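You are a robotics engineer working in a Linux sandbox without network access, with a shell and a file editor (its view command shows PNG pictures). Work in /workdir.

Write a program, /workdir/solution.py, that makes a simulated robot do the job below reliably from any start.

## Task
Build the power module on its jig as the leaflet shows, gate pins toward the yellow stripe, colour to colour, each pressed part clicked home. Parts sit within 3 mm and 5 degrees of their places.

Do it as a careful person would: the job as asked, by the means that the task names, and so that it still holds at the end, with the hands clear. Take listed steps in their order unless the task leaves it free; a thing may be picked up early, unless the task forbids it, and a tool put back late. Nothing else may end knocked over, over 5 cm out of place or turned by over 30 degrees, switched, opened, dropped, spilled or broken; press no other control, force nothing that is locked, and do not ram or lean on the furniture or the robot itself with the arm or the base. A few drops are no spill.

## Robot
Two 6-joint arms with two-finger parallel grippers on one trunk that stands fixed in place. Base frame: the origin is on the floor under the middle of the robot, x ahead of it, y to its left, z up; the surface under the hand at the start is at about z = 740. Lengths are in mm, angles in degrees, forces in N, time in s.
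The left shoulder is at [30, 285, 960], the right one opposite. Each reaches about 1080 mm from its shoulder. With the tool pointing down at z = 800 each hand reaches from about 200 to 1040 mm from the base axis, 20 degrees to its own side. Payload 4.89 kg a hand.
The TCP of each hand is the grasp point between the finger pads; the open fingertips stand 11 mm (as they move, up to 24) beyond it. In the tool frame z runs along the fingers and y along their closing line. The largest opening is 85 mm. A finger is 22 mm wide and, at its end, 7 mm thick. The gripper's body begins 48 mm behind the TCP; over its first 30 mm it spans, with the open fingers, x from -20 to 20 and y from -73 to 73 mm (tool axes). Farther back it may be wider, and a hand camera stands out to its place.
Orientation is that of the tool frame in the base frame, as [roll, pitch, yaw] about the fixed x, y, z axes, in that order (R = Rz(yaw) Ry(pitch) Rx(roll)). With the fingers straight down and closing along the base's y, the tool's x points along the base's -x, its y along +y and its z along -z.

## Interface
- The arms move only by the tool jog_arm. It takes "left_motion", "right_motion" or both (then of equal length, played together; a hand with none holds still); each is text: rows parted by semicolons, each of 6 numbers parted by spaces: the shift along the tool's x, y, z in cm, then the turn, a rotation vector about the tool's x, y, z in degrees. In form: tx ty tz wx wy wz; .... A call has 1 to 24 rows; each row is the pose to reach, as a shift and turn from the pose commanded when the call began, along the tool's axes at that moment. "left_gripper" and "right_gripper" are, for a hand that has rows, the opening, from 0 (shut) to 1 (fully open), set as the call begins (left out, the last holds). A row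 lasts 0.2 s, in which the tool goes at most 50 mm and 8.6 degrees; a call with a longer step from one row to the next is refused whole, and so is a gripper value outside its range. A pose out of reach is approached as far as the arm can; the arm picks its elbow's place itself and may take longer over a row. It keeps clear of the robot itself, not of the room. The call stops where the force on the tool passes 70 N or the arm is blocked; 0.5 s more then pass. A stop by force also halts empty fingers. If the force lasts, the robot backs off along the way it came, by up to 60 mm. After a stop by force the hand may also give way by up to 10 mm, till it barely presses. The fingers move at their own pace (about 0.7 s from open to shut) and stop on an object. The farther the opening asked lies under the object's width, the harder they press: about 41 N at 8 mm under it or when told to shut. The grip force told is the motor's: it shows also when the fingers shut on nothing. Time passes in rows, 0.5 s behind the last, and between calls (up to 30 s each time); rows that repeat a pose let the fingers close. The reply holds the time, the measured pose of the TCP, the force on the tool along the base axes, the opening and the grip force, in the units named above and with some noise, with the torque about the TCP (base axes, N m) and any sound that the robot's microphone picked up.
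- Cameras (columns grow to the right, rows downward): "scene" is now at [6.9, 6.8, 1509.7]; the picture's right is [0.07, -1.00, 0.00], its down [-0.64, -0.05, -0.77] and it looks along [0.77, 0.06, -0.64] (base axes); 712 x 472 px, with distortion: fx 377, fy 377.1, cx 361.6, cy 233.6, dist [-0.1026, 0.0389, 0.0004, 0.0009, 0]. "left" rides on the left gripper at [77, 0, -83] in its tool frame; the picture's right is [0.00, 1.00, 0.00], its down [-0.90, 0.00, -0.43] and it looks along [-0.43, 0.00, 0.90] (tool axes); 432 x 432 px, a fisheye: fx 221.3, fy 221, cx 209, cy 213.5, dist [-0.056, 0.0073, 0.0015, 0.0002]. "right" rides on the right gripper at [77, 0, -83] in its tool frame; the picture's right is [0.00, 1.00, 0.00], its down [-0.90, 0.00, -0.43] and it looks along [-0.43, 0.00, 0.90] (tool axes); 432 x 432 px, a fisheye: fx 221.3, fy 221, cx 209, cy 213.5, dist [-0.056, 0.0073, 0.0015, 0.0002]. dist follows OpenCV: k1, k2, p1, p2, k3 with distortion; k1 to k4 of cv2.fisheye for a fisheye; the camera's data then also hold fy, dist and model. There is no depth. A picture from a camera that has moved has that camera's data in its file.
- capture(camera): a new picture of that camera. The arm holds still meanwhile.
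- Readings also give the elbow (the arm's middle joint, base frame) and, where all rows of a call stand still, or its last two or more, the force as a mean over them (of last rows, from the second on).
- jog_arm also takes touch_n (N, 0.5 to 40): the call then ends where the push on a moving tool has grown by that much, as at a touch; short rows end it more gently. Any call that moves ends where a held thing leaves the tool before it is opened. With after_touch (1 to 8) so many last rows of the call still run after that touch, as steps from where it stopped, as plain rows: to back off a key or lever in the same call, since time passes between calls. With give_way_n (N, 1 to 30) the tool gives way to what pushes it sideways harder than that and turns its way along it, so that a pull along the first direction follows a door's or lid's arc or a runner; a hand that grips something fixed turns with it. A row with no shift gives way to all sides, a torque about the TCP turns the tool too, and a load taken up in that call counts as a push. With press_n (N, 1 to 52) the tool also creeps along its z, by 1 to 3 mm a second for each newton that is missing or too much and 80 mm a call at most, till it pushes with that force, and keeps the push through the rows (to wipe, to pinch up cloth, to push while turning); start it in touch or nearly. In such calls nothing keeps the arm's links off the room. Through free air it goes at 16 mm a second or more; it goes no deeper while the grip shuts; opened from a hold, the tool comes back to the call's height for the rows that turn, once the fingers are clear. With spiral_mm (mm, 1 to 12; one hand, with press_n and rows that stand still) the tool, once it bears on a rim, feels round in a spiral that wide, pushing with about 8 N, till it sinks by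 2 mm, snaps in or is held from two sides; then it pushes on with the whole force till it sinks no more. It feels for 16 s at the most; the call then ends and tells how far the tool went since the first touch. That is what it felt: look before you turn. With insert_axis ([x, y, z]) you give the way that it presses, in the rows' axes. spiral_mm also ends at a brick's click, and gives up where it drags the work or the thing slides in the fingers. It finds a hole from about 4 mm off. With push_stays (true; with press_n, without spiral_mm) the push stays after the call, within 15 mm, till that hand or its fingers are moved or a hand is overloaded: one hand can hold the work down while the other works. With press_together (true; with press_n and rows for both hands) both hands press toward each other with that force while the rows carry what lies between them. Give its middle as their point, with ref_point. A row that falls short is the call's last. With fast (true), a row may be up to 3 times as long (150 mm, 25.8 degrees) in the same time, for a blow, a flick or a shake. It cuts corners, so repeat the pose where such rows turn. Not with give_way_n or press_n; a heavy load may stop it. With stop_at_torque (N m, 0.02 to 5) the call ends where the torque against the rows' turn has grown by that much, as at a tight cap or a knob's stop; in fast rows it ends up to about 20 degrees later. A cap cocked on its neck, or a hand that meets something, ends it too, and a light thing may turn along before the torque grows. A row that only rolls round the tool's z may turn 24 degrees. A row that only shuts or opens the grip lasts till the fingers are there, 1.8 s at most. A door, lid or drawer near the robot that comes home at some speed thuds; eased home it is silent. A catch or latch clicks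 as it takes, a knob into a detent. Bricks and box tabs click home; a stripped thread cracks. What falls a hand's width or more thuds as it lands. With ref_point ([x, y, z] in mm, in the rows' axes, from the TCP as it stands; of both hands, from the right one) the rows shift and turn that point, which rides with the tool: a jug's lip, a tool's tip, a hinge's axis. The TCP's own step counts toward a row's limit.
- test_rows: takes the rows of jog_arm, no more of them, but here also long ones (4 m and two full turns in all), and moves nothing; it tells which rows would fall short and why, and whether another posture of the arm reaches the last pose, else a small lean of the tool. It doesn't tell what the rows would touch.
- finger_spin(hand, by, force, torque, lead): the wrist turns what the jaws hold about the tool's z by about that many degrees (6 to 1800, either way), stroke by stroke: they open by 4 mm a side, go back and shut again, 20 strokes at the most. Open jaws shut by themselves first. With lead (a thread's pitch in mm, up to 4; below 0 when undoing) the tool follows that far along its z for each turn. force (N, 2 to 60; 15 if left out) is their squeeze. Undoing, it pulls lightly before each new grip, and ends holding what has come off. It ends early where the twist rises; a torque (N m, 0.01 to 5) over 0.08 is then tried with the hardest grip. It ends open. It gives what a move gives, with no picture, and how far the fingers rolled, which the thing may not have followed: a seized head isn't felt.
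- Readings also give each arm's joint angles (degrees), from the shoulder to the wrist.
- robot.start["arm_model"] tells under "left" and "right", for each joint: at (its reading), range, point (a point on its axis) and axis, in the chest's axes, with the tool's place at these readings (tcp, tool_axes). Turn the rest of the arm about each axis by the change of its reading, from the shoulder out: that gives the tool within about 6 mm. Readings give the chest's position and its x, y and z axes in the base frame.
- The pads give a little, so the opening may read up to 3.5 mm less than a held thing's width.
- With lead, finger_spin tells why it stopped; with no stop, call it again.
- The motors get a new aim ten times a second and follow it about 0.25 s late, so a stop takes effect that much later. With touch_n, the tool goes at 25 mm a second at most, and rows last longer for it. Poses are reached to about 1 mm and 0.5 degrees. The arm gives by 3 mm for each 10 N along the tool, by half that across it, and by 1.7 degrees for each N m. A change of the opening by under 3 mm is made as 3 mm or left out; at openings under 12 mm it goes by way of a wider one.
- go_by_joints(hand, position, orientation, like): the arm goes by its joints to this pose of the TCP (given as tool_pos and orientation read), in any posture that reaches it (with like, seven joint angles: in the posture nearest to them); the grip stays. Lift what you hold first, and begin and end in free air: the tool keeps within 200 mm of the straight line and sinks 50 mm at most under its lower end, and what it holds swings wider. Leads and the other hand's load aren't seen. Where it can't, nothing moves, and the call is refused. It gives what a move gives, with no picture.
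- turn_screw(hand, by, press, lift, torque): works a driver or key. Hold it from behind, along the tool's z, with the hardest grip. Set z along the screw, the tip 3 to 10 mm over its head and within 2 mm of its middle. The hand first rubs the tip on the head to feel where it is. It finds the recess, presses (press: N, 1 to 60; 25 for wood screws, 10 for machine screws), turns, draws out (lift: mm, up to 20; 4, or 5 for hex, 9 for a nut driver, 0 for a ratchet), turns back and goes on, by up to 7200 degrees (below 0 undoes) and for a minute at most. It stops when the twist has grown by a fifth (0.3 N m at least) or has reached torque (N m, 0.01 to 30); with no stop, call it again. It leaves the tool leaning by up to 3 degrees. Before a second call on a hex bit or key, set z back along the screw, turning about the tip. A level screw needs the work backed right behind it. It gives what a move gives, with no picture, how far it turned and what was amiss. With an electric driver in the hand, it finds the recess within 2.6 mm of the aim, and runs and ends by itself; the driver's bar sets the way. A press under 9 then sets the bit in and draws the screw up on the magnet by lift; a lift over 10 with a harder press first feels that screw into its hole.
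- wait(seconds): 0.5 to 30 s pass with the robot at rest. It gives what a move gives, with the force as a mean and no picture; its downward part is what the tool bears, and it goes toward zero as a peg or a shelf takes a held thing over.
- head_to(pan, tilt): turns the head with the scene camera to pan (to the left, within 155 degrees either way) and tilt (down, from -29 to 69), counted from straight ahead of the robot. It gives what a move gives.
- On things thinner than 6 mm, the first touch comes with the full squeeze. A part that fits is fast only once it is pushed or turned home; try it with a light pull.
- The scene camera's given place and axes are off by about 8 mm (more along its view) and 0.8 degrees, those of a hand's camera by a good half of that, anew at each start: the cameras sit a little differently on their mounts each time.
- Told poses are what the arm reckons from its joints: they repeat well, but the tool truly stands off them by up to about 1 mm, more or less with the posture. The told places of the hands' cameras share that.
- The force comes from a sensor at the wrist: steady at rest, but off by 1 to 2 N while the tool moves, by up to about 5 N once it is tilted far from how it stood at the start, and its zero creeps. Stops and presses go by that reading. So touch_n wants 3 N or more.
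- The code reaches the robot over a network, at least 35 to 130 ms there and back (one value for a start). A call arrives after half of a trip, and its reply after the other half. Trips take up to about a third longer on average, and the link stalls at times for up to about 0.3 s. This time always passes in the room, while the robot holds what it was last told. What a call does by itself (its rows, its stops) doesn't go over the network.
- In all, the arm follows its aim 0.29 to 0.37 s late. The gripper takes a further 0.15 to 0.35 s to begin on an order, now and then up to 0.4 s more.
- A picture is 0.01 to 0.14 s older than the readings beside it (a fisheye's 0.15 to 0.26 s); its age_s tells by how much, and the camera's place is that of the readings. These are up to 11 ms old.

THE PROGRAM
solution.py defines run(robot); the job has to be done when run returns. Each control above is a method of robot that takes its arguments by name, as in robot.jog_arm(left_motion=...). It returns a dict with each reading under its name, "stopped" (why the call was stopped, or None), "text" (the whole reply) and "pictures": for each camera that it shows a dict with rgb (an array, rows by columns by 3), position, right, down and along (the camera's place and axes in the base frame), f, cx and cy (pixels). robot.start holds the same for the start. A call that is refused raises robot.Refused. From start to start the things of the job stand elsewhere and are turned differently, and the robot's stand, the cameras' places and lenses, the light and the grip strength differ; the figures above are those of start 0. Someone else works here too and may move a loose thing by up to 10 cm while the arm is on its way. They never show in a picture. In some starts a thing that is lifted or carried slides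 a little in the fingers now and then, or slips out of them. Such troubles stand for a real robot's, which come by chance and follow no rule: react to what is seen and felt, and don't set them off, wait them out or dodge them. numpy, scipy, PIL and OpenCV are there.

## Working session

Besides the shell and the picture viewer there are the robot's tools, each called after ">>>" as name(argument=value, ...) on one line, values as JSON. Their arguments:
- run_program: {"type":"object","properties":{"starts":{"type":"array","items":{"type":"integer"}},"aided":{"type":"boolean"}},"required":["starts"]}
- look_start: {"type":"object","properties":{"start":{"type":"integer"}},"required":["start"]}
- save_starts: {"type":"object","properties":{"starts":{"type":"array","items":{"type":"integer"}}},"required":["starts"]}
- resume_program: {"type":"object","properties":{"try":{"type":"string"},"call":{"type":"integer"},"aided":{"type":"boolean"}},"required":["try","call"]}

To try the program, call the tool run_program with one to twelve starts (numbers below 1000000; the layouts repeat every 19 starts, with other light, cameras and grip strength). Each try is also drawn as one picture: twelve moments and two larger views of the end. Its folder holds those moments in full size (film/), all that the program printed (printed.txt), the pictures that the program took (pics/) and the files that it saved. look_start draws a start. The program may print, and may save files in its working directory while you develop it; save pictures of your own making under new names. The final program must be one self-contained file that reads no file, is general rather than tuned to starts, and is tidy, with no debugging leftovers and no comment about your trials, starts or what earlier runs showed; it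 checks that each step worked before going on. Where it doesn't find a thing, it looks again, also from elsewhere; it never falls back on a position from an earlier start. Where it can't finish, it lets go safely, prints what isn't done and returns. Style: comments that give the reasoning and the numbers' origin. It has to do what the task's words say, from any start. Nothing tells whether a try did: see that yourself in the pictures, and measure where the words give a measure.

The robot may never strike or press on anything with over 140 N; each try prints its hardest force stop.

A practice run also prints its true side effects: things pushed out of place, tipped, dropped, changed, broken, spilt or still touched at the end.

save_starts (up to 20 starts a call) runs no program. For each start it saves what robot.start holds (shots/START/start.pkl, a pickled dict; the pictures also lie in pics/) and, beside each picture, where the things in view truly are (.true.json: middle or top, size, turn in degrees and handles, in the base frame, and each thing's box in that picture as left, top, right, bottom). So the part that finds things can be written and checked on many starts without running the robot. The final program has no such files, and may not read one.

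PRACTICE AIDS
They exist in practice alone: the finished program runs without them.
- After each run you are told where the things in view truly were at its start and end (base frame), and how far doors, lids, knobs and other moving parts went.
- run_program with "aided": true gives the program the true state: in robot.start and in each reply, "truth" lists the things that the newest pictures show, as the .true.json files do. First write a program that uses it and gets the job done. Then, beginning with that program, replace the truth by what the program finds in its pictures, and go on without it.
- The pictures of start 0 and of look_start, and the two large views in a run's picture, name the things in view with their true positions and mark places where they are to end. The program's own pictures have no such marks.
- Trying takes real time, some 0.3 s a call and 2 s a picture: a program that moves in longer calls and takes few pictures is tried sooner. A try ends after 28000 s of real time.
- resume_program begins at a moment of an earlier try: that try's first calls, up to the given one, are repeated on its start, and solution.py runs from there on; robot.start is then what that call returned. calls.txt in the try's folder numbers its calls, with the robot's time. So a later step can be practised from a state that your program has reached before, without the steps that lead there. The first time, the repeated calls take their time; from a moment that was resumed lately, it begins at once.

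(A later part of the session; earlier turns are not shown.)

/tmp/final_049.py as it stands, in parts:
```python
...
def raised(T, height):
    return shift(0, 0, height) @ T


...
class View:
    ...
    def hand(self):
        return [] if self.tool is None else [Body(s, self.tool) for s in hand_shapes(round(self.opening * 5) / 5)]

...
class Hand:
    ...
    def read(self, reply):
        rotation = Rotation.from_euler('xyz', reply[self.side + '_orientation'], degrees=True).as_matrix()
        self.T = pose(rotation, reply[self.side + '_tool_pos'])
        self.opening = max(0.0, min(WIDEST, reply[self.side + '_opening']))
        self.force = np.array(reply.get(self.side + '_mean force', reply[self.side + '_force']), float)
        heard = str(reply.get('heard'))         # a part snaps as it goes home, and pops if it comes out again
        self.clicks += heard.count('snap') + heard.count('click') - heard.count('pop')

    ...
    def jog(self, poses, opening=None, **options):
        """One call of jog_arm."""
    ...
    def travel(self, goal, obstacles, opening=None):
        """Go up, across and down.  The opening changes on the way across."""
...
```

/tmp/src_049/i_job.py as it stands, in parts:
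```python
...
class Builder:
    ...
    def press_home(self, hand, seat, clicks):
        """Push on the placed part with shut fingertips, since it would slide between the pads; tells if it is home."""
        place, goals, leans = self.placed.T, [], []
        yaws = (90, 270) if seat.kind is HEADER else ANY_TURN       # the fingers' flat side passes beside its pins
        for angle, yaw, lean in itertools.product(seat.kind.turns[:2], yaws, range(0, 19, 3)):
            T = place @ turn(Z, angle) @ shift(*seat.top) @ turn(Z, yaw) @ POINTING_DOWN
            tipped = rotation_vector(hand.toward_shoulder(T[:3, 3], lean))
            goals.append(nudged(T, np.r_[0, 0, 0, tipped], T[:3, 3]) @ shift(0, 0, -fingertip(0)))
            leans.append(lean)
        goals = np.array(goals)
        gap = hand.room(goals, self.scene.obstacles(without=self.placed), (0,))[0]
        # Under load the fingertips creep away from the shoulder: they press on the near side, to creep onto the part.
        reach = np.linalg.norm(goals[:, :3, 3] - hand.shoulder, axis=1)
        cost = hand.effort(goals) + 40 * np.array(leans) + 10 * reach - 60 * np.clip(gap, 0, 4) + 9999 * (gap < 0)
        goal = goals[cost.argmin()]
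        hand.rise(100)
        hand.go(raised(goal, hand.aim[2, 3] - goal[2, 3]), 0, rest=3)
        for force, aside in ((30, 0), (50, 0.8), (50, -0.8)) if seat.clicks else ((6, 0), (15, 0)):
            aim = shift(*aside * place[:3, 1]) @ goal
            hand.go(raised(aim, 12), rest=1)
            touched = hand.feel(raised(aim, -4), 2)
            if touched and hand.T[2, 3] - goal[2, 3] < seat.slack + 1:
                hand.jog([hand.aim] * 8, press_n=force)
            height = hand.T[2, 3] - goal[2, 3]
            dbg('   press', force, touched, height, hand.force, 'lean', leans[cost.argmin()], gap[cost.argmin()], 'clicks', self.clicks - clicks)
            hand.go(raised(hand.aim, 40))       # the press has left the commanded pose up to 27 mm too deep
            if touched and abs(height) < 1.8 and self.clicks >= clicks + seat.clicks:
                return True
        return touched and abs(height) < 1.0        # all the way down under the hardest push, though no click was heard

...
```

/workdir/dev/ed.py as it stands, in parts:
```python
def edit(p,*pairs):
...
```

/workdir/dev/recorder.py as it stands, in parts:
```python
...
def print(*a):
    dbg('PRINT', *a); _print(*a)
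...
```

```bash
cd /workdir; grep -n "^SEATS" -B6 -A16 /tmp/final_049.py; grep -n "^JIG\|^BASEPLATE\|^FRAME\|^PLATE" -A14 /tmp/final_049.py | head -80; grep -n "def insert" -A28 src/*.py | cut -d- -f3-; grep -h "insert\|spiral" runs/050_start137/dbg.txt | cut -c1-200 | head
```

```text
1724-        return np.linalg.norm(outside[outside[:, 2] < 2], axis=1).min(initial=60)
1725-
1726-
1727-# ---------------------------------------------------------------------------------------------- the job
1728-
1729-# The leaflet's steps in their order.
1730:SEATS = ([Seat(BASEPLATE, 0, 0, BED_Z, 22, 5, -6.5, (0, 0, 5)), Seat(FRAME, 0, 0, FRAME_Z, 19, 1, 1, (0, -16, 18))]
1731-         + [Seat(BUSHING, *POSTS[i], FLOOR_Z, 17, 6.5, 11, (0, 0, 18), 1) for i in (0, 3, 1, 2)]
1732-         + [Seat(SUBSTRATE, x, BAY_Y, FLOOR_Z, 16, 9, 19, (0, LUG_Y, 37)) for x in BAYS]
1733-         + [Seat(kind, x, BAY_Y, 29, 10, 7, 12, (0, 0, 38), 1) for kind, x in zip(TERMINALS, (-TERMINAL_X, TERMINAL_X))]
1734-         + [Seat(HEADER, x, HEADER_Y, 29, 10, 5.5, 11.5, (0, 12.5, 19), 1) for x in BAYS]
1735-         + [Seat(LID, 0, LID_Y, FRAME_TOP, 21, 9, 1.2, (0, -8, 6), 1)]
1736-         + [Seat(kind, x, BAY_Y + LUG_Y, LID_TOP, 15, 10, 7, (0, 0, 19), 1) for kind, x in zip(COVERS, BAYS)]
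1737-         + [Seat(BAR, 0, HEADER_Y, 48, 8, 4.5, 3, (0, 0, 12), 1)])
1738-
1739-
1740-class Builder:
1741-    def __init__(self, robot):
1742-        self.hands = [Hand(robot, 'left'), Hand(robot, 'right')]
1743-        self.scene = Scene()
1744-        self.move = None            # the last one begun
1745-        self.source = None          # where its part was taken from
1746-        self.placed = None          # the part that has been let go in its seat, till it is pressed home
245:JIG = Kind('jig', [box(0, 0, 242, 110.2, 0, 10, 'jig'), box(0, 0, 193.6, 41.7, 10, BED_Z, 'silver'),
246-                   patch(0, -47.9, 190, 12.4, 10.2, 'yellow')]
247-           + [rod(x, y, 5, BED_Z, 40, 'well') for x, y in POSTS], 'jig', spacing=8)
248:BASEPLATE = Kind('baseplate', [box(0, 0, 194, 52, 0, 5, 'nickel')] + [spot(x, y, 6, 5, 'hole') for x, y in POSTS],
249-                 'nickel', grips=[Grip(1, (-97, -26, 0), (97, 26, 5), (0, -10, 10, -20, 20)), face_grip(40, 52, 5)],
250-                 turns=HALF_TURN, risers=(12, 0), spacing=6)
251:FRAME = Kind('frame', [box(0, 0, 150, 59, 0, 18, 'cream'), box(0, 0, 201, 59, 0, 10, 'cream')]
252-             + [patch(x, BAY_Y, 39, 43, 18, 'well') for x in BAYS]
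253-             + [patch(x, HEADER_Y, 18.8, 7.8, 18, 'well') for x in BAYS]
254-             + [patch(x, BAY_Y, 8.8, 18.8, 18, 'well') for x in (-TERMINAL_X, TERMINAL_X)]
255-             + [patch(-TERMINAL_X, -11.8, 9, 8, 18, 'red'), patch(TERMINAL_X, -11.8, 9, 8, 18, 'blue')]
256-             + [spot(x, y, 10.6, 10, 'hole') for x, y in POSTS],
257-             'cream', grips=[Grip(1, (-75, -29.5, 0), (75, 29.5, 18), (0, -20, 20)), face_grip(40, 59, 18)], spacing=6,
258-             blocks=[box(0, 27.85, 150, 3.3, 0, 18, 'cream'), box(0, -23.15, 150, 12.7, 0, 18, 'cream')]
259-             + [box(side * x, 0, width, 59, 0, height, 'cream') for side in (-1, 1)
260-                for x, width, height in ((PITCH / 2, 3.2, 18), (68.35, 13.3, 18), (87.75, 25.5, 10))])
261-BUSHING = Kind('bushing', [rod(0, 0, 9.8, 0, 8, 'brass'), rod(0, 0, 13.8, 8, 18, 'brass')]
262-               + [spot(0, 0, 6, z, 'hole') for z in (0, 18)],
263-               'brass', count=4, grips=[Grip(0, (-6.9, -2, 8), (6.9, 2, 18), spin=spin) for spin in (0, 45, 90, 135)]
264-               + [Grip(2, (-4, -4, 0), (4, 4, 18), for_carrying=True)],
265-               rests=(ON_FRONT, UPRIGHT, UPSIDE_DOWN), turns=ANY_TURN, spacing=1.5)
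src/h_plan.py:187:    def insertion(self, T):
        if T[2, 2] < 0.9 or self.lies_askew(T):
            return None
        moves = []
        for hand, grip, target, poses, merits in self.seatings(floor_of(T, 0.7)):
            poses, merits, spare = self.picks(hand, grip, T, poses, merits, 1)
            moves += [Move(hand, grip, spare, grasp, target, merit, True) for grasp, merit in zip(poses, merits)]
        return max(moves, key=lambda move: move.merit, default=None)

    def spots(self):
        """Free places on the bench, roomy ones near the way from the part to the module first."""
        points = np.array([(x, y, BENCH_Z) for x in range(640, 941, 12) for y in range(-520, 621, 12)])
        free = np.linalg.norm(self.occupied.outside(points), axis=-1).min(1)
        edge = np.array([self.scene.inside(point) for point in points])
        way = sum(np.linalg.norm(points - end, axis=1) for end in (self.part.middle, self.targets[0][:3, 3]))
        merit = np.minimum(free, self.kind.radius + 45) + np.minimum(edge, 90) / 3 - way / 20 \
            - np.maximum(points[:, 0] - 760, 0) / 8
        merit[(free < min(self.kind.radius, 30) + 8) | (edge < 45)] = -np.inf
        chosen = []
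        while len(chosen) < 12 and np.isfinite(merit.max()):
            chosen.append(points[merit.argmax()])
            merit[np.linalg.norm(points - chosen[-1], axis=1) < 55] = -np.inf
        return chosen

    def transfers(self, T, spot, rest):
        """The best move from pose T to each of a dozen ways of resting on a spot."""
        targets = np.array([self.kind.resting(rest, *spot[:2], yaw) for yaw in range(0, 360, 30)])
        free = np.array([self.scene.fits(Body(self.kind, self.kind.settled(end)), self.occupied) for end in targets])

src/i_job.py:256:    def insert(self, move, seat):
        """Bring the held part into its seat, with a light push only."""
        hand, scene, kind = move.hand, self.scene, seat.kind
        clicks = hand.clicks
        for _ in range(2):
            hand.travel(raised(move.target, seat.entry + 9) @ inverse(hand.load.T), scene.obstacles())
            view = self.look(hand)
            if kind.plate:
                self.locate_load(hand, view)
            move.target = self.locate_module(view, [Body(kind, hand.T @ hand.load.T)]) @ move.target
            goal = move.target @ inverse(hand.load.T)
            hand.go(raised(goal, seat.entry + 8))
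            hand.feel(raised(goal, -5), 1.5)
            dbg('   feel', (inverse(move.target) @ hand.T @ hand.load.T)[:3, 3], 'F', hand.force, 'o', hand.opening)
            if hand.T[2, 3] - goal[2, 3] > seat.slack:
                hand.jog([hand.aim] * 3, press_n=9, spiral_mm=3)
                dbg('   spiral', (inverse(move.target) @ hand.T @ hand.load.T)[:3, 3], 'F', hand.force, 'o', hand.opening)
            if -3.5 < hand.T[2, 3] - goal[2, 3] < seat.slack or hand.clicks > clicks:
                return
        scene.misses.append(self.source @ move.grasp)
        raise Setback('the %s does not go into its seat' % kind.name)

    def press_home(self, hand, seat, clicks):
        """Push on the placed part with shut fingertips, since it would slide between the pads; tells if it is home."""
        place, goals, leans = self.placed.T, [], []
        yaws = (90, 270) if seat.kind is HEADER else ANY_TURN       # the fingers' flat side passes beside its pins
        for angle, yaw, lean in itertools.product(seat.kind.turns[:2], yaws, range(0, 19, 3)):
            T = place @ turn(Z, angle) @ shift(*seat.top) @ turn(Z, yaw) @ POINTING_DOWN
            tipped = rotation_vector(hand.toward_shoulder(T[:3, 3], lean))
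[188 375s]    spiral [-1.52 -0.38  1.78] F [-0.9  -1.07  6.79] o 13.6
[290 575s]    spiral [-0.21 -0.34  1.87] F [-0.69 -0.39  7.34] o 13.9
[401 776s]    spiral [-0.17 -0.87  0.1 ] F [-0.89 -0.9   5.59] o 18.0
[802 1580s]    spiral [-0.26 -0.03 -0.1 ] F [-0.23  0.09  4.92] o 10.9
```

```bash
cd /workdir; grep -n "FRAME_Z\b" /tmp/final_049.py | head -3; python3 - <<'E'
import glob,re
import numpy as np
for name in ('baseplate','frame'):
    zs=[]
    for f in sorted(glob.glob('runs/0[2-5]*/dbg.txt')):
        cur=None; last=None
        for l in open(f):
            if '=====' in l: cur=l.split()[-1]
            elif cur==name and ' feel ' in l:
                last=re.sub(r'\s+',' ',l.strip()); v=re.findall(r'\[([^\]]*)\]',l)[1].split(); zs.append(float(v[2]))
            elif cur==name and ' spiral ' in l:
                print(f.split('/')[1], last, '->', re.sub(r'\s+',' ',l.strip()))
    print(name,len(zs),np.round(np.sort(zs),1))
E
```

```text
241:BED_Z, FRAME_Z, FLOOR_Z, FRAME_TOP, LID_TOP = 18.0, 21.0, 23.0, 39.0, 45.0     # heights over the bench
1730:SEATS = ([Seat(BASEPLATE, 0, 0, BED_Z, 22, 5, -6.5, (0, 0, 5)), Seat(FRAME, 0, 0, FRAME_Z, 19, 1, 1, (0, -16, 18))]
024_start23 [103 218s] feel [-0.28 0.25 21.11] F [ 0.2 0.3 -4.4] o 52.5 -> [104 226s] spiral [0.5, -3.5, -20.4] | stopped in r [3.32 0.09 0.42] F [ 0.22 -0.27 1.56] o 51.9
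024_start24 [70 145s] feel [ 0.28 0.34 16.41] F [-0.6 -0.1 -4. ] o 52.0 -> [71 151s] spiral [-0.4, 0.6, -0.2] | stopped in ro [-0.52 -0.07 -1.69] F [-1.67 -0.09 2.13] o 52.0
026_start47 [69 145s] feel [ 0.3 0. 16.35] F [-1. -0.3 -4.1] o 51.9 -> [70 151s] spiral [-0.57 -0.26 -1.25] F [-1.4 0.2 2.38] o 51.9
026_start49 [71 160s] feel [ 0.14 0.05 17.2 ] F [ 0.1 0.4 -4.6] o 52.1 -> [72 178s] spiral [ 1.18 0.2 -3.1 ] F [-0.19 0.11 2.32] o 52.5
037_start105 [71 161s] feel [ 0.17 0.1 16.37] F [ 0. 0.2 -4.6] o 52.0 -> [72 177s] spiral [ 1.03 0.32 -3.23] F [0.53 0.15 2.45] o 52.0
039_start111 [70 152s] feel [ 0.35 -0.13 8.87] F [ 0.6 0.2 -4.2] o 52.1 -> [71 170s] spiral [-1.13 0.2 -3.13] F [ 0.36 -0.21 2.39] o 51.6
039_start113 [83 178s] feel [ 0.02 0.2 16.66] F [-1.5 1.1 -4.7] o 52.0 -> [84 185s] spiral [-0.6 -0.24 -1.54] F [-2.68 0.36 0.74] o 52.0
039_start118 [71 159s] feel [ 0.41 -0.22 16.4 ] F [-0.1 -0.6 -4. ] o 52.0 -> [72 177s] spiral [ 0.29 -0.41 -2.19] F [ 1.16 -1.12 3. ] o 51.6
baseplate 55 [-1.7 -1.6 -1.5 -1.5 -1.4 -1.4 -1.4 -1.3 -1.3 -1.2 -1.2 -1.2 -1.2 -1.2
 -1.2 -1.2 -1.2 -1.2 -1.2 -1.1 -1.1 -1.1 -1.1 -1.1 -1.1 -1.1 -1.1 -1.1
 -1.1 -1.1 -1.  -1.  -1.  -1.  -1.  -1.  -1.  -0.9 -0.9 -0.7 -0.7 -0.7
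 -0.7 -0.6 -0.6  2.8  8.9 16.4 16.4 16.4 16.4 16.7 17.2 20.1 21.1]
026_start40 [105 214s] feel [0.08 0.69 1.42] F [ 0.1 -0.3 0.2] o 58.8 -> [106 222s] spiral [-1.33 -1.52 -1.48] F [-0.12 0.41 6.41] o 58.8
026_start42 [134 311s] feel [-0.22 0.75 1.7 ] F [ 0.6 -0.7 -0.7] o 58.7 -> [135 328s] spiral [-2.1 -0.99 0. ] F [ 0.66 -1.27 6.47] o 58.7
037_start103 [91 195s] feel [ 0.49 -0.04 1.89] F [ 0.1 -0.1 -0.8] o 59.2 -> [92 212s] spiral [ 0.2 0.51 -0.32] F [-0.58 0.34 6.55] o 59.2
037_start105 [93 215s] feel [0.08 0.88 2.42] F [ 0.2 0.3 -0.9] o 58.9 -> [94 232s] spiral [ 1.74 1.09 -0.48] F [-0.8 -0.15 6.1 ] o 58.9
037_start110 [93 213s] feel [0.12 0.42 2.19] F [-0.3 -0.5 -2.1] o 58.8 -> [94 231s] spiral [0.82 0.5 0.09] F [-0.35 -0.68 5.03] o 59.2
039_start115 [91 198s] feel [ 0.09 -0.41 1.97] F [-0.4 -0.4 -1.2] o 59.3 -> [92 215s] spiral [-0.34 -1.03 -0.74] F [ 1.37 -0.36 5.72] o 59.3
040_start113 [57 330s] feel [0.22 0.38 1.81] F [0.2 1.6 1.3] o 58.8 -> [58 336s] spiral [-0.85 -1.77 -0.89] F [-1.65 0.91 5.59] o 58.8
frame 53 [-0.6 -0.6 -0.6 -0.5 -0.5 -0.5 -0.5 -0.5 -0.4 -0.4 -0.4 -0.4 -0.4 -0.4
 -0.3 -0.3 -0.3 -0.3 -0.3 -0.2 -0.2 -0.2 -0.2 -0.2 -0.2 -0.2 -0.2 -0.1
 -0.1 -0.1 -0.  -0.  -0.  -0.   0.   0.   0.1  0.1  0.1  0.2  0.3  0.4
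  0.6  0.7  0.9  1.   1.4  1.7  1.8  1.9  2.   2.2  2.4]
```

```bash
cd /workdir; cat > solution.py <<'E'
def run(robot):
    s = robot.start
    h = 'left' if s['left_tool_pos'][2] < s['right_tool_pos'][2] else 'right'
    print(s[h + '_tool_pos'], s[h + '_orientation'], s[h + '_force'])
    r = robot.jog_arm(**{h + '_motion': '; '.join(['0 0 0 0 0 0'] * 3)}, press_n=9, spiral_mm=1.5)
    print(r[h + '_tool_pos'], r[h + '_orientation'], r[h + '_force'], r['time'] - s['time'], r['stopped'])
E
for r in 037_start105 037_start110 039_start115 037_start103; do echo $r; awk '{d=$2-p; p=$2; if(d>12 && $1<120 && $1>60) printf "%s:%.1f ", $1, d}' runs/$r/calls.txt; echo; done
```

```text
037_start105
72:15.7 94:17.3 
037_start110
94:17.6 
039_start115
92:17.5 
037_start103
92:17.6 
```

>>> resume_program(try="049_start137", call=93)

```text
start 137: the program ran to its end; ended at 231 s after 1 calls; force stops 0; side effects: pm frame is still touched; picture: runs/056_start137/film.png
truly, at the start (base frame, mm): module baseplate middle [903.0, 242.0, 754.0], turned -96.0 degrees; case frame middle [776.0, 243.0, 749.0], turned -64.0 degrees; die substrate middle [654.0, 203.0, 758.0], turned 173.0 degrees; die substrate middle [739.0, 417.0, 758.0], turned 170.0 degrees; die substrate middle [682.0, -105.0, 758.0], turned -44.0 degrees; corner bushing middle [757.0, -134.0, 747.0], turned -12.0 degrees; corner bushing middle [656.0, 80.0, 747.0], turned 61.0 degrees; gate pin header middle [770.0, -261.0, 743.0], turned 85.0 degrees; gate pin header middle [658.0, -470.0, 743.0], turned 27.0 degrees; gate pin header middle [744.0, -92.0, 743.0], turned 168.0 degrees; red supply terminal middle [842.0, -247.0, 759.0], turned -116.0 degrees; blue supply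 terminal middle [762.0, -301.0, 759.0], turned -76.0 degrees; module lid middle [937.0, -335.0, 755.0], turned -66.0 degrees; orange lug cover middle [931.0, -475.0, 745.0], turned 97.0 degrees; green lug cover middle [918.0, -104.0, 745.0], turned -176.0 degrees; yellow lug cover middle [837.0, -393.0, 745.0], turned -36.0 degrees
truly, at the end (base frame, mm): module baseplate middle [820.0, -50.0, 761.0], turned 90.0 degrees; case frame middle [820.0, -50.0, 770.0], turned -91.0 degrees; die substrate middle [654.0, 203.0, 758.0], turned 173.0 degrees; die substrate middle [682.0, -105.0, 758.0], turned -44.0 degrees; corner bushing middle [757.0, -134.0, 747.0], turned -12.0 degrees; corner bushing middle [656.0, 80.0, 747.0], turned 61.0 degrees; corner bushing middle [873.0, 119.0, 747.0], turned 84.0 degrees; gate pin header middle [770.0, -261.0, 743.0], turned 85.0 degrees; gate pin header middle [658.0, -470.0, 743.0], turned 27.0 degrees; gate pin header middle [744.0, -92.0, 743.0], turned 168.0 degrees; red supply terminal middle [842.0, -247.0, 759.0], turned -116.0 degrees; blue supply terminal middle [762.0, -301.0, 759.0], turned -76.0 degrees; module lid middle [937.0, -335.0, 755.0], turned -66.0 degrees; orange lug cover middle [931.0, -475.0, 745.0], turned 97.0 degrees; green lug cover middle [918.0, -104.0, 745.0], turned -176.0 degrees; yellow lug cover middle [837.0, -393.0, 745.0], turned -36.0 degrees
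[820.7, -50.9, 782.7] [179.3, 0.1, -89.8] [0.6, 0.0, -0.3]
[819.4, -50.7, 780.8] [180.0, 0.0, -90.8] [4.1, -3.8, 8.6] 17.599999999999994 None
```

>>> resume_program(try="037_start105", call=93)

```text
start 105: the program ran to its end; ended at 232 s after 1 calls; force stops 0; side effects: pm frame is still touched; picture: runs/057_start105/film.png
truly, at the start (base frame, mm): module baseplate middle [957.0, 349.0, 754.0], turned -97.0 degrees; case frame middle [858.0, 353.0, 749.0], turned -84.0 degrees; die substrate middle [687.0, 439.0, 758.0], turned 47.0 degrees; die substrate middle [698.0, 368.0, 758.0], turned -115.0 degrees; die substrate middle [740.0, 254.0, 758.0], turned 2.0 degrees; corner bushing middle [676.0, 256.0, 747.0], turned 178.0 degrees; corner bushing middle [751.0, 102.0, 747.0], turned 49.0 degrees; corner bushing middle [798.0, 105.0, 747.0], turned 36.0 degrees; corner bushing middle [831.0, -290.0, 747.0], turned 33.0 degrees; gate pin header middle [961.0, 102.0, 743.0], turned -75.0 degrees; gate pin header middle [948.0, -419.0, 743.0], turned 169.0 degrees; gate pin header middle [786.0, 9.0, 743.0], turned 62.0 degrees; red supply terminal middle [940.0, -95.0, 759.0], turned -78.0 degrees; blue supply terminal middle [879.0, -162.0, 759.0], turned -112.0 degrees; module lid middle [1007.0, -254.0, 755.0], turned -101.0 degrees; orange lug cover middle [936.0, -166.0, 745.0], turned -20.0 degrees
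truly, at the end (base frame, mm): module baseplate middle [870.0, 50.0, 760.0], turned 90.0 degrees; case frame middle [870.0, 49.0, 770.0], turned -89.0 degrees; die substrate middle [687.0, 439.0, 758.0], turned 47.0 degrees; die substrate middle [698.0, 368.0, 758.0], turned -115.0 degrees; die substrate middle [740.0, 254.0, 758.0], turned 2.0 degrees; corner bushing middle [676.0, 256.0, 747.0], turned 178.0 degrees; corner bushing middle [751.0, 102.0, 747.0], turned 49.0 degrees; corner bushing middle [798.0, 105.0, 747.0], turned 36.0 degrees; corner bushing middle [831.0, -290.0, 747.0], turned 33.0 degrees; gate pin header middle [961.0, 102.0, 743.0], turned -75.0 degrees; gate pin header middle [948.0, -419.0, 743.0], turned 169.0 degrees; gate pin header middle [786.0, 9.0, 743.0], turned 62.0 degrees; red supply terminal middle [940.0, -95.0, 759.0], turned -78.0 degrees; blue supply terminal middle [879.0, -162.0, 759.0], turned -112.0 degrees; module lid middle [1007.0, -254.0, 755.0], turned -101.0 degrees; orange lug cover middle [936.0, -166.0, 745.0], turned -20.0 degrees
[871.4, 50.1, 783.7] [179.3, -0.1, -90.2] [0.2, 0.3, -0.9]
[869.9, 48.9, 780.8] [179.9, 0.2, -88.9] [0.9, -3.1, 6.5] 17.30000000000001 None
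```

>>> resume_program(try="049_start133", call=90)

```text
start 133: the program ran to its end; ended at 199 s after 1 calls; force stops 0; side effects: none; picture: runs/058_start133/film.png
truly, at the start (base frame, mm): module baseplate middle [913.0, 289.0, 754.0], turned -87.0 degrees; case frame middle [813.0, 197.0, 749.0], turned 96.0 degrees; die substrate middle [683.0, 438.0, 758.0], turned 170.0 degrees; die substrate middle [722.0, 284.0, 758.0], turned -38.0 degrees; die substrate middle [668.0, -7.0, 758.0], turned 166.0 degrees; corner bushing middle [751.0, -63.0, 747.0], turned -153.0 degrees; corner bushing middle [686.0, -175.0, 747.0], turned -27.0 degrees; gate pin header middle [935.0, -116.0, 743.0], turned 177.0 degrees; gate pin header middle [627.0, -441.0, 743.0], turned -7.0 degrees; gate pin header middle [880.0, -479.0, 743.0], turned 52.0 degrees; red supply terminal middle [788.0, -199.0, 759.0], turned -103.0 degrees; blue supply terminal middle [698.0, -300.0, 759.0], turned -75.0 degrees; module lid middle [890.0, -351.0, 755.0], turned -126.0 degrees; orange lug cover middle [690.0, -240.0, 745.0], turned -156.0 degrees; green lug cover middle [906.0, -163.0, 745.0], turned 105.0 degrees; yellow lug cover middle [871.0, -250.0, 745.0], turned 134.0 degrees
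truly, at the end (base frame, mm): module baseplate middle [820.0, -50.0, 760.0], turned 90.0 degrees; case frame middle [825.0, 262.0, 749.0], turned 96.0 degrees; die substrate middle [683.0, 438.0, 758.0], turned 170.0 degrees; die substrate middle [722.0, 284.0, 758.0], turned -38.0 degrees; die substrate middle [668.0, -7.0, 758.0], turned 166.0 degrees; corner bushing middle [751.0, -63.0, 747.0], turned -153.0 degrees; corner bushing middle [686.0, -175.0, 747.0], turned -27.0 degrees; corner bushing middle [976.0, 0.0, 747.0], turned 111.0 degrees; gate pin header middle [935.0, -116.0, 743.0], turned 177.0 degrees; gate pin header middle [627.0, -441.0, 743.0], turned -7.0 degrees; gate pin header middle [880.0, -479.0, 743.0], turned 52.0 degrees; red supply terminal middle [788.0, -199.0, 759.0], turned -103.0 degrees; blue supply terminal middle [698.0, -300.0, 759.0], turned -75.0 degrees; module lid middle [890.0, -351.0, 755.0], turned -126.0 degrees; orange lug cover middle [690.0, -240.0, 745.0], turned -156.0 degrees; green lug cover middle [906.0, -163.0, 745.0], turned 105.0 degrees
[803.6, 209.5, 888.6] [-174.1, 27.3, -103.6] [1.8, 1.2, -1.1]
[820.1, 242.3, 817.6] [-174.1, 27.2, -103.6] [1.4, 0.8, -0.4] 12.900000000000006 None
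```

>>> resume_program(try="037_start110", call=93)

```text
start 110: the program ran to its end; ended at 231 s after 1 calls; force stops 0; side effects: pm frame is still touched; picture: runs/059_start110/film.png
truly, at the start (base frame, mm): module baseplate middle [935.0, 270.0, 754.0], turned -90.0 degrees; case frame middle [802.0, 231.0, 749.0], turned 45.0 degrees; die substrate middle [659.0, 190.0, 758.0], turned 78.0 degrees; die substrate middle [895.0, 52.0, 758.0], turned 0.0 degrees; die substrate middle [714.0, 391.0, 758.0], turned -31.0 degrees; corner bushing middle [789.0, 90.0, 747.0], turned 128.0 degrees; corner bushing middle [704.0, 63.0, 747.0], turned 59.0 degrees; corner bushing middle [683.0, -383.0, 747.0], turned -162.0 degrees; gate pin header middle [743.0, -87.0, 743.0], turned -38.0 degrees; gate pin header middle [662.0, -198.0, 743.0], turned 123.0 degrees; gate pin header middle [633.0, -337.0, 743.0], turned -21.0 degrees; red supply terminal middle [890.0, -133.0, 759.0], turned -117.0 degrees; blue supply terminal middle [665.0, -247.0, 759.0], turned -123.0 degrees; module lid middle [837.0, -348.0, 755.0], turned -111.0 degrees; orange lug cover middle [743.0, -431.0, 745.0], turned 137.0 degrees; green lug cover middle [874.0, -250.0, 745.0], turned -107.0 degrees
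truly, at the end (base frame, mm): module baseplate middle [820.0, -50.0, 761.0], turned 90.0 degrees; case frame middle [821.0, -50.0, 770.0], turned -90.0 degrees; die substrate middle [659.0, 190.0, 758.0], turned 78.0 degrees; die substrate middle [895.0, 52.0, 758.0], turned 0.0 degrees; die substrate middle [714.0, 391.0, 758.0], turned -31.0 degrees; corner bushing middle [789.0, 90.0, 747.0], turned 128.0 degrees; corner bushing middle [704.0, 63.0, 747.0], turned 59.0 degrees; corner bushing middle [906.0, -208.0, 747.0], turned 142.0 degrees; corner bushing middle [683.0, -383.0, 747.0], turned -162.0 degrees; gate pin header middle [743.0, -87.0, 743.0], turned -38.0 degrees; gate pin header middle [662.0, -198.0, 743.0], turned 123.0 degrees; gate pin header middle [633.0, -337.0, 743.0], turned -21.0 degrees; red supply terminal middle [890.0, -133.0, 759.0], turned -117.0 degrees; blue supply terminal middle [665.0, -247.0, 759.0], turned -123.0 degrees; module lid middle [837.0, -348.0, 755.0], turned -111.0 degrees; orange lug cover middle [743.0, -431.0, 745.0], turned 137.0 degrees
[820.5, -50.0, 783.0] [179.2, -0.1, -89.9] [-0.3, -0.5, -2.1]
[821.2, -50.1, 781.2] [179.3, -0.3, -89.5] [-6.9, -1.3, 7.1] 17.600000000000023 None
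```

>>> resume_program(try="039_start115", call=91)

```text
start 115: the program ran to its end; ended at 215 s after 1 calls; force stops 0; side effects: pm frame is still touched; picture: runs/060_start115/film.png
truly, at the start (base frame, mm): module baseplate middle [917.0, 311.0, 754.0], turned -88.0 degrees; case frame middle [750.0, 203.0, 749.0], turned 17.0 degrees; die substrate middle [727.0, 382.0, 758.0], turned -105.0 degrees; die substrate middle [659.0, 38.0, 758.0], turned -171.0 degrees; die substrate middle [806.0, 343.0, 758.0], turned 29.0 degrees; corner bushing middle [733.0, -104.0, 747.0], turned 78.0 degrees; corner bushing middle [707.0, 102.0, 747.0], turned -56.0 degrees; gate pin header middle [868.0, -224.0, 743.0], turned 13.0 degrees; gate pin header middle [689.0, -251.0, 743.0], turned 149.0 degrees; gate pin header middle [685.0, -144.0, 743.0], turned 42.0 degrees; red supply terminal middle [635.0, -101.0, 759.0], turned -104.0 degrees; blue supply terminal middle [858.0, -180.0, 759.0], turned -115.0 degrees; module lid middle [871.0, -328.0, 755.0], turned -91.0 degrees; orange lug cover middle [758.0, -153.0, 745.0], turned 6.0 degrees; green lug cover middle [897.0, -148.0, 745.0], turned 14.0 degrees; yellow lug cover middle [710.0, -325.0, 745.0], turned -125.0 degrees
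truly, at the end (base frame, mm): module baseplate middle [820.0, 0.0, 761.0], turned 90.0 degrees; case frame middle [820.0, 0.0, 770.0], turned -91.0 degrees; die substrate middle [727.0, 382.0, 758.0], turned -105.0 degrees; die substrate middle [659.0, 38.0, 758.0], turned -171.0 degrees; die substrate middle [806.0, 343.0, 758.0], turned 29.0 degrees; corner bushing middle [960.0, 107.0, 747.0], turned 72.0 degrees; corner bushing middle [733.0, -104.0, 747.0], turned 78.0 degrees; corner bushing middle [707.0, 102.0, 747.0], turned -56.0 degrees; gate pin header middle [868.0, -224.0, 743.0], turned 13.0 degrees; gate pin header middle [689.0, -251.0, 743.0], turned 149.0 degrees; gate pin header middle [685.0, -144.0, 743.0], turned 42.0 degrees; red supply terminal middle [635.0, -101.0, 759.0], turned -104.0 degrees; blue supply terminal middle [858.0, -180.0, 759.0], turned -115.0 degrees; module lid middle [871.0, -328.0, 755.0], turned -91.0 degrees; orange lug cover middle [758.0, -153.0, 745.0], turned 6.0 degrees; green lug cover middle [897.0, -148.0, 745.0], turned 14.0 degrees
[819.5, -0.2, 783.5] [-179.2, 0.3, 89.8] [-0.4, -0.4, -1.2]
[820.1, 0.3, 780.1] [-179.3, 0.3, 89.1] [-3.1, -1.3, 5.8] 17.5 None
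```

```bash
cd /workdir; python3 - <<'E'
exec(open('dev/ed.py').read())
edit('src/i_job.py',
("""        clicks = hand.clicks
        for _ in range(2):
            hand.travel(raised(move.target, seat.entry + 9)""","""        clicks = hand.clicks
        for first in (True, False):
            hand.travel(raised(move.target, seat.entry + 9)"""),
("""            if hand.T[2, 3] - goal[2, 3] > seat.slack:
                hand.jog([hand.aim] * 3, press_n=9, spiral_mm=3)
""","""            height = hand.T[2, 3] - goal[2, 3]
            if height > seat.slack:
                # The spiral ends only at a drop of 2 mm.  A part that is nearly down drops less and is then strained
                # sideways in its seat, so it gets a narrow spiral first.
                hand.jog([hand.aim] * 3, press_n=9, spiral_mm=1.5 if first and height < 3 else 3)
"""))
E
dev/build.sh final; diff /tmp/final_049.py solution.py; md5sum solution.py; awk 'length>120' solution.py | wc -l; grep -c "dbg\|open(" solution.py; cp solution.py /tmp/final_061.py
```

```text
2151 solution.py
1977c1977
<         for _ in range(2):
---
>         for first in (True, False):
1986,1987c1986,1990
<             if hand.T[2, 3] - goal[2, 3] > seat.slack:
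<                 hand.jog([hand.aim] * 3, press_n=9, spiral_mm=3)
---
>             height = hand.T[2, 3] - goal[2, 3]
>             if height > seat.slack:
>                 # The spiral ends only at a drop of 2 mm.  A part that is nearly down drops less and is then strained
>                 # sideways in its seat, so it gets a narrow spiral first.
>                 hand.jog([hand.aim] * 3, press_n=9, spiral_mm=1.5 if first and height < 3 else 3)
6fa38b9b86a57e1be5894ca6735afbc2  solution.py
0
0
```

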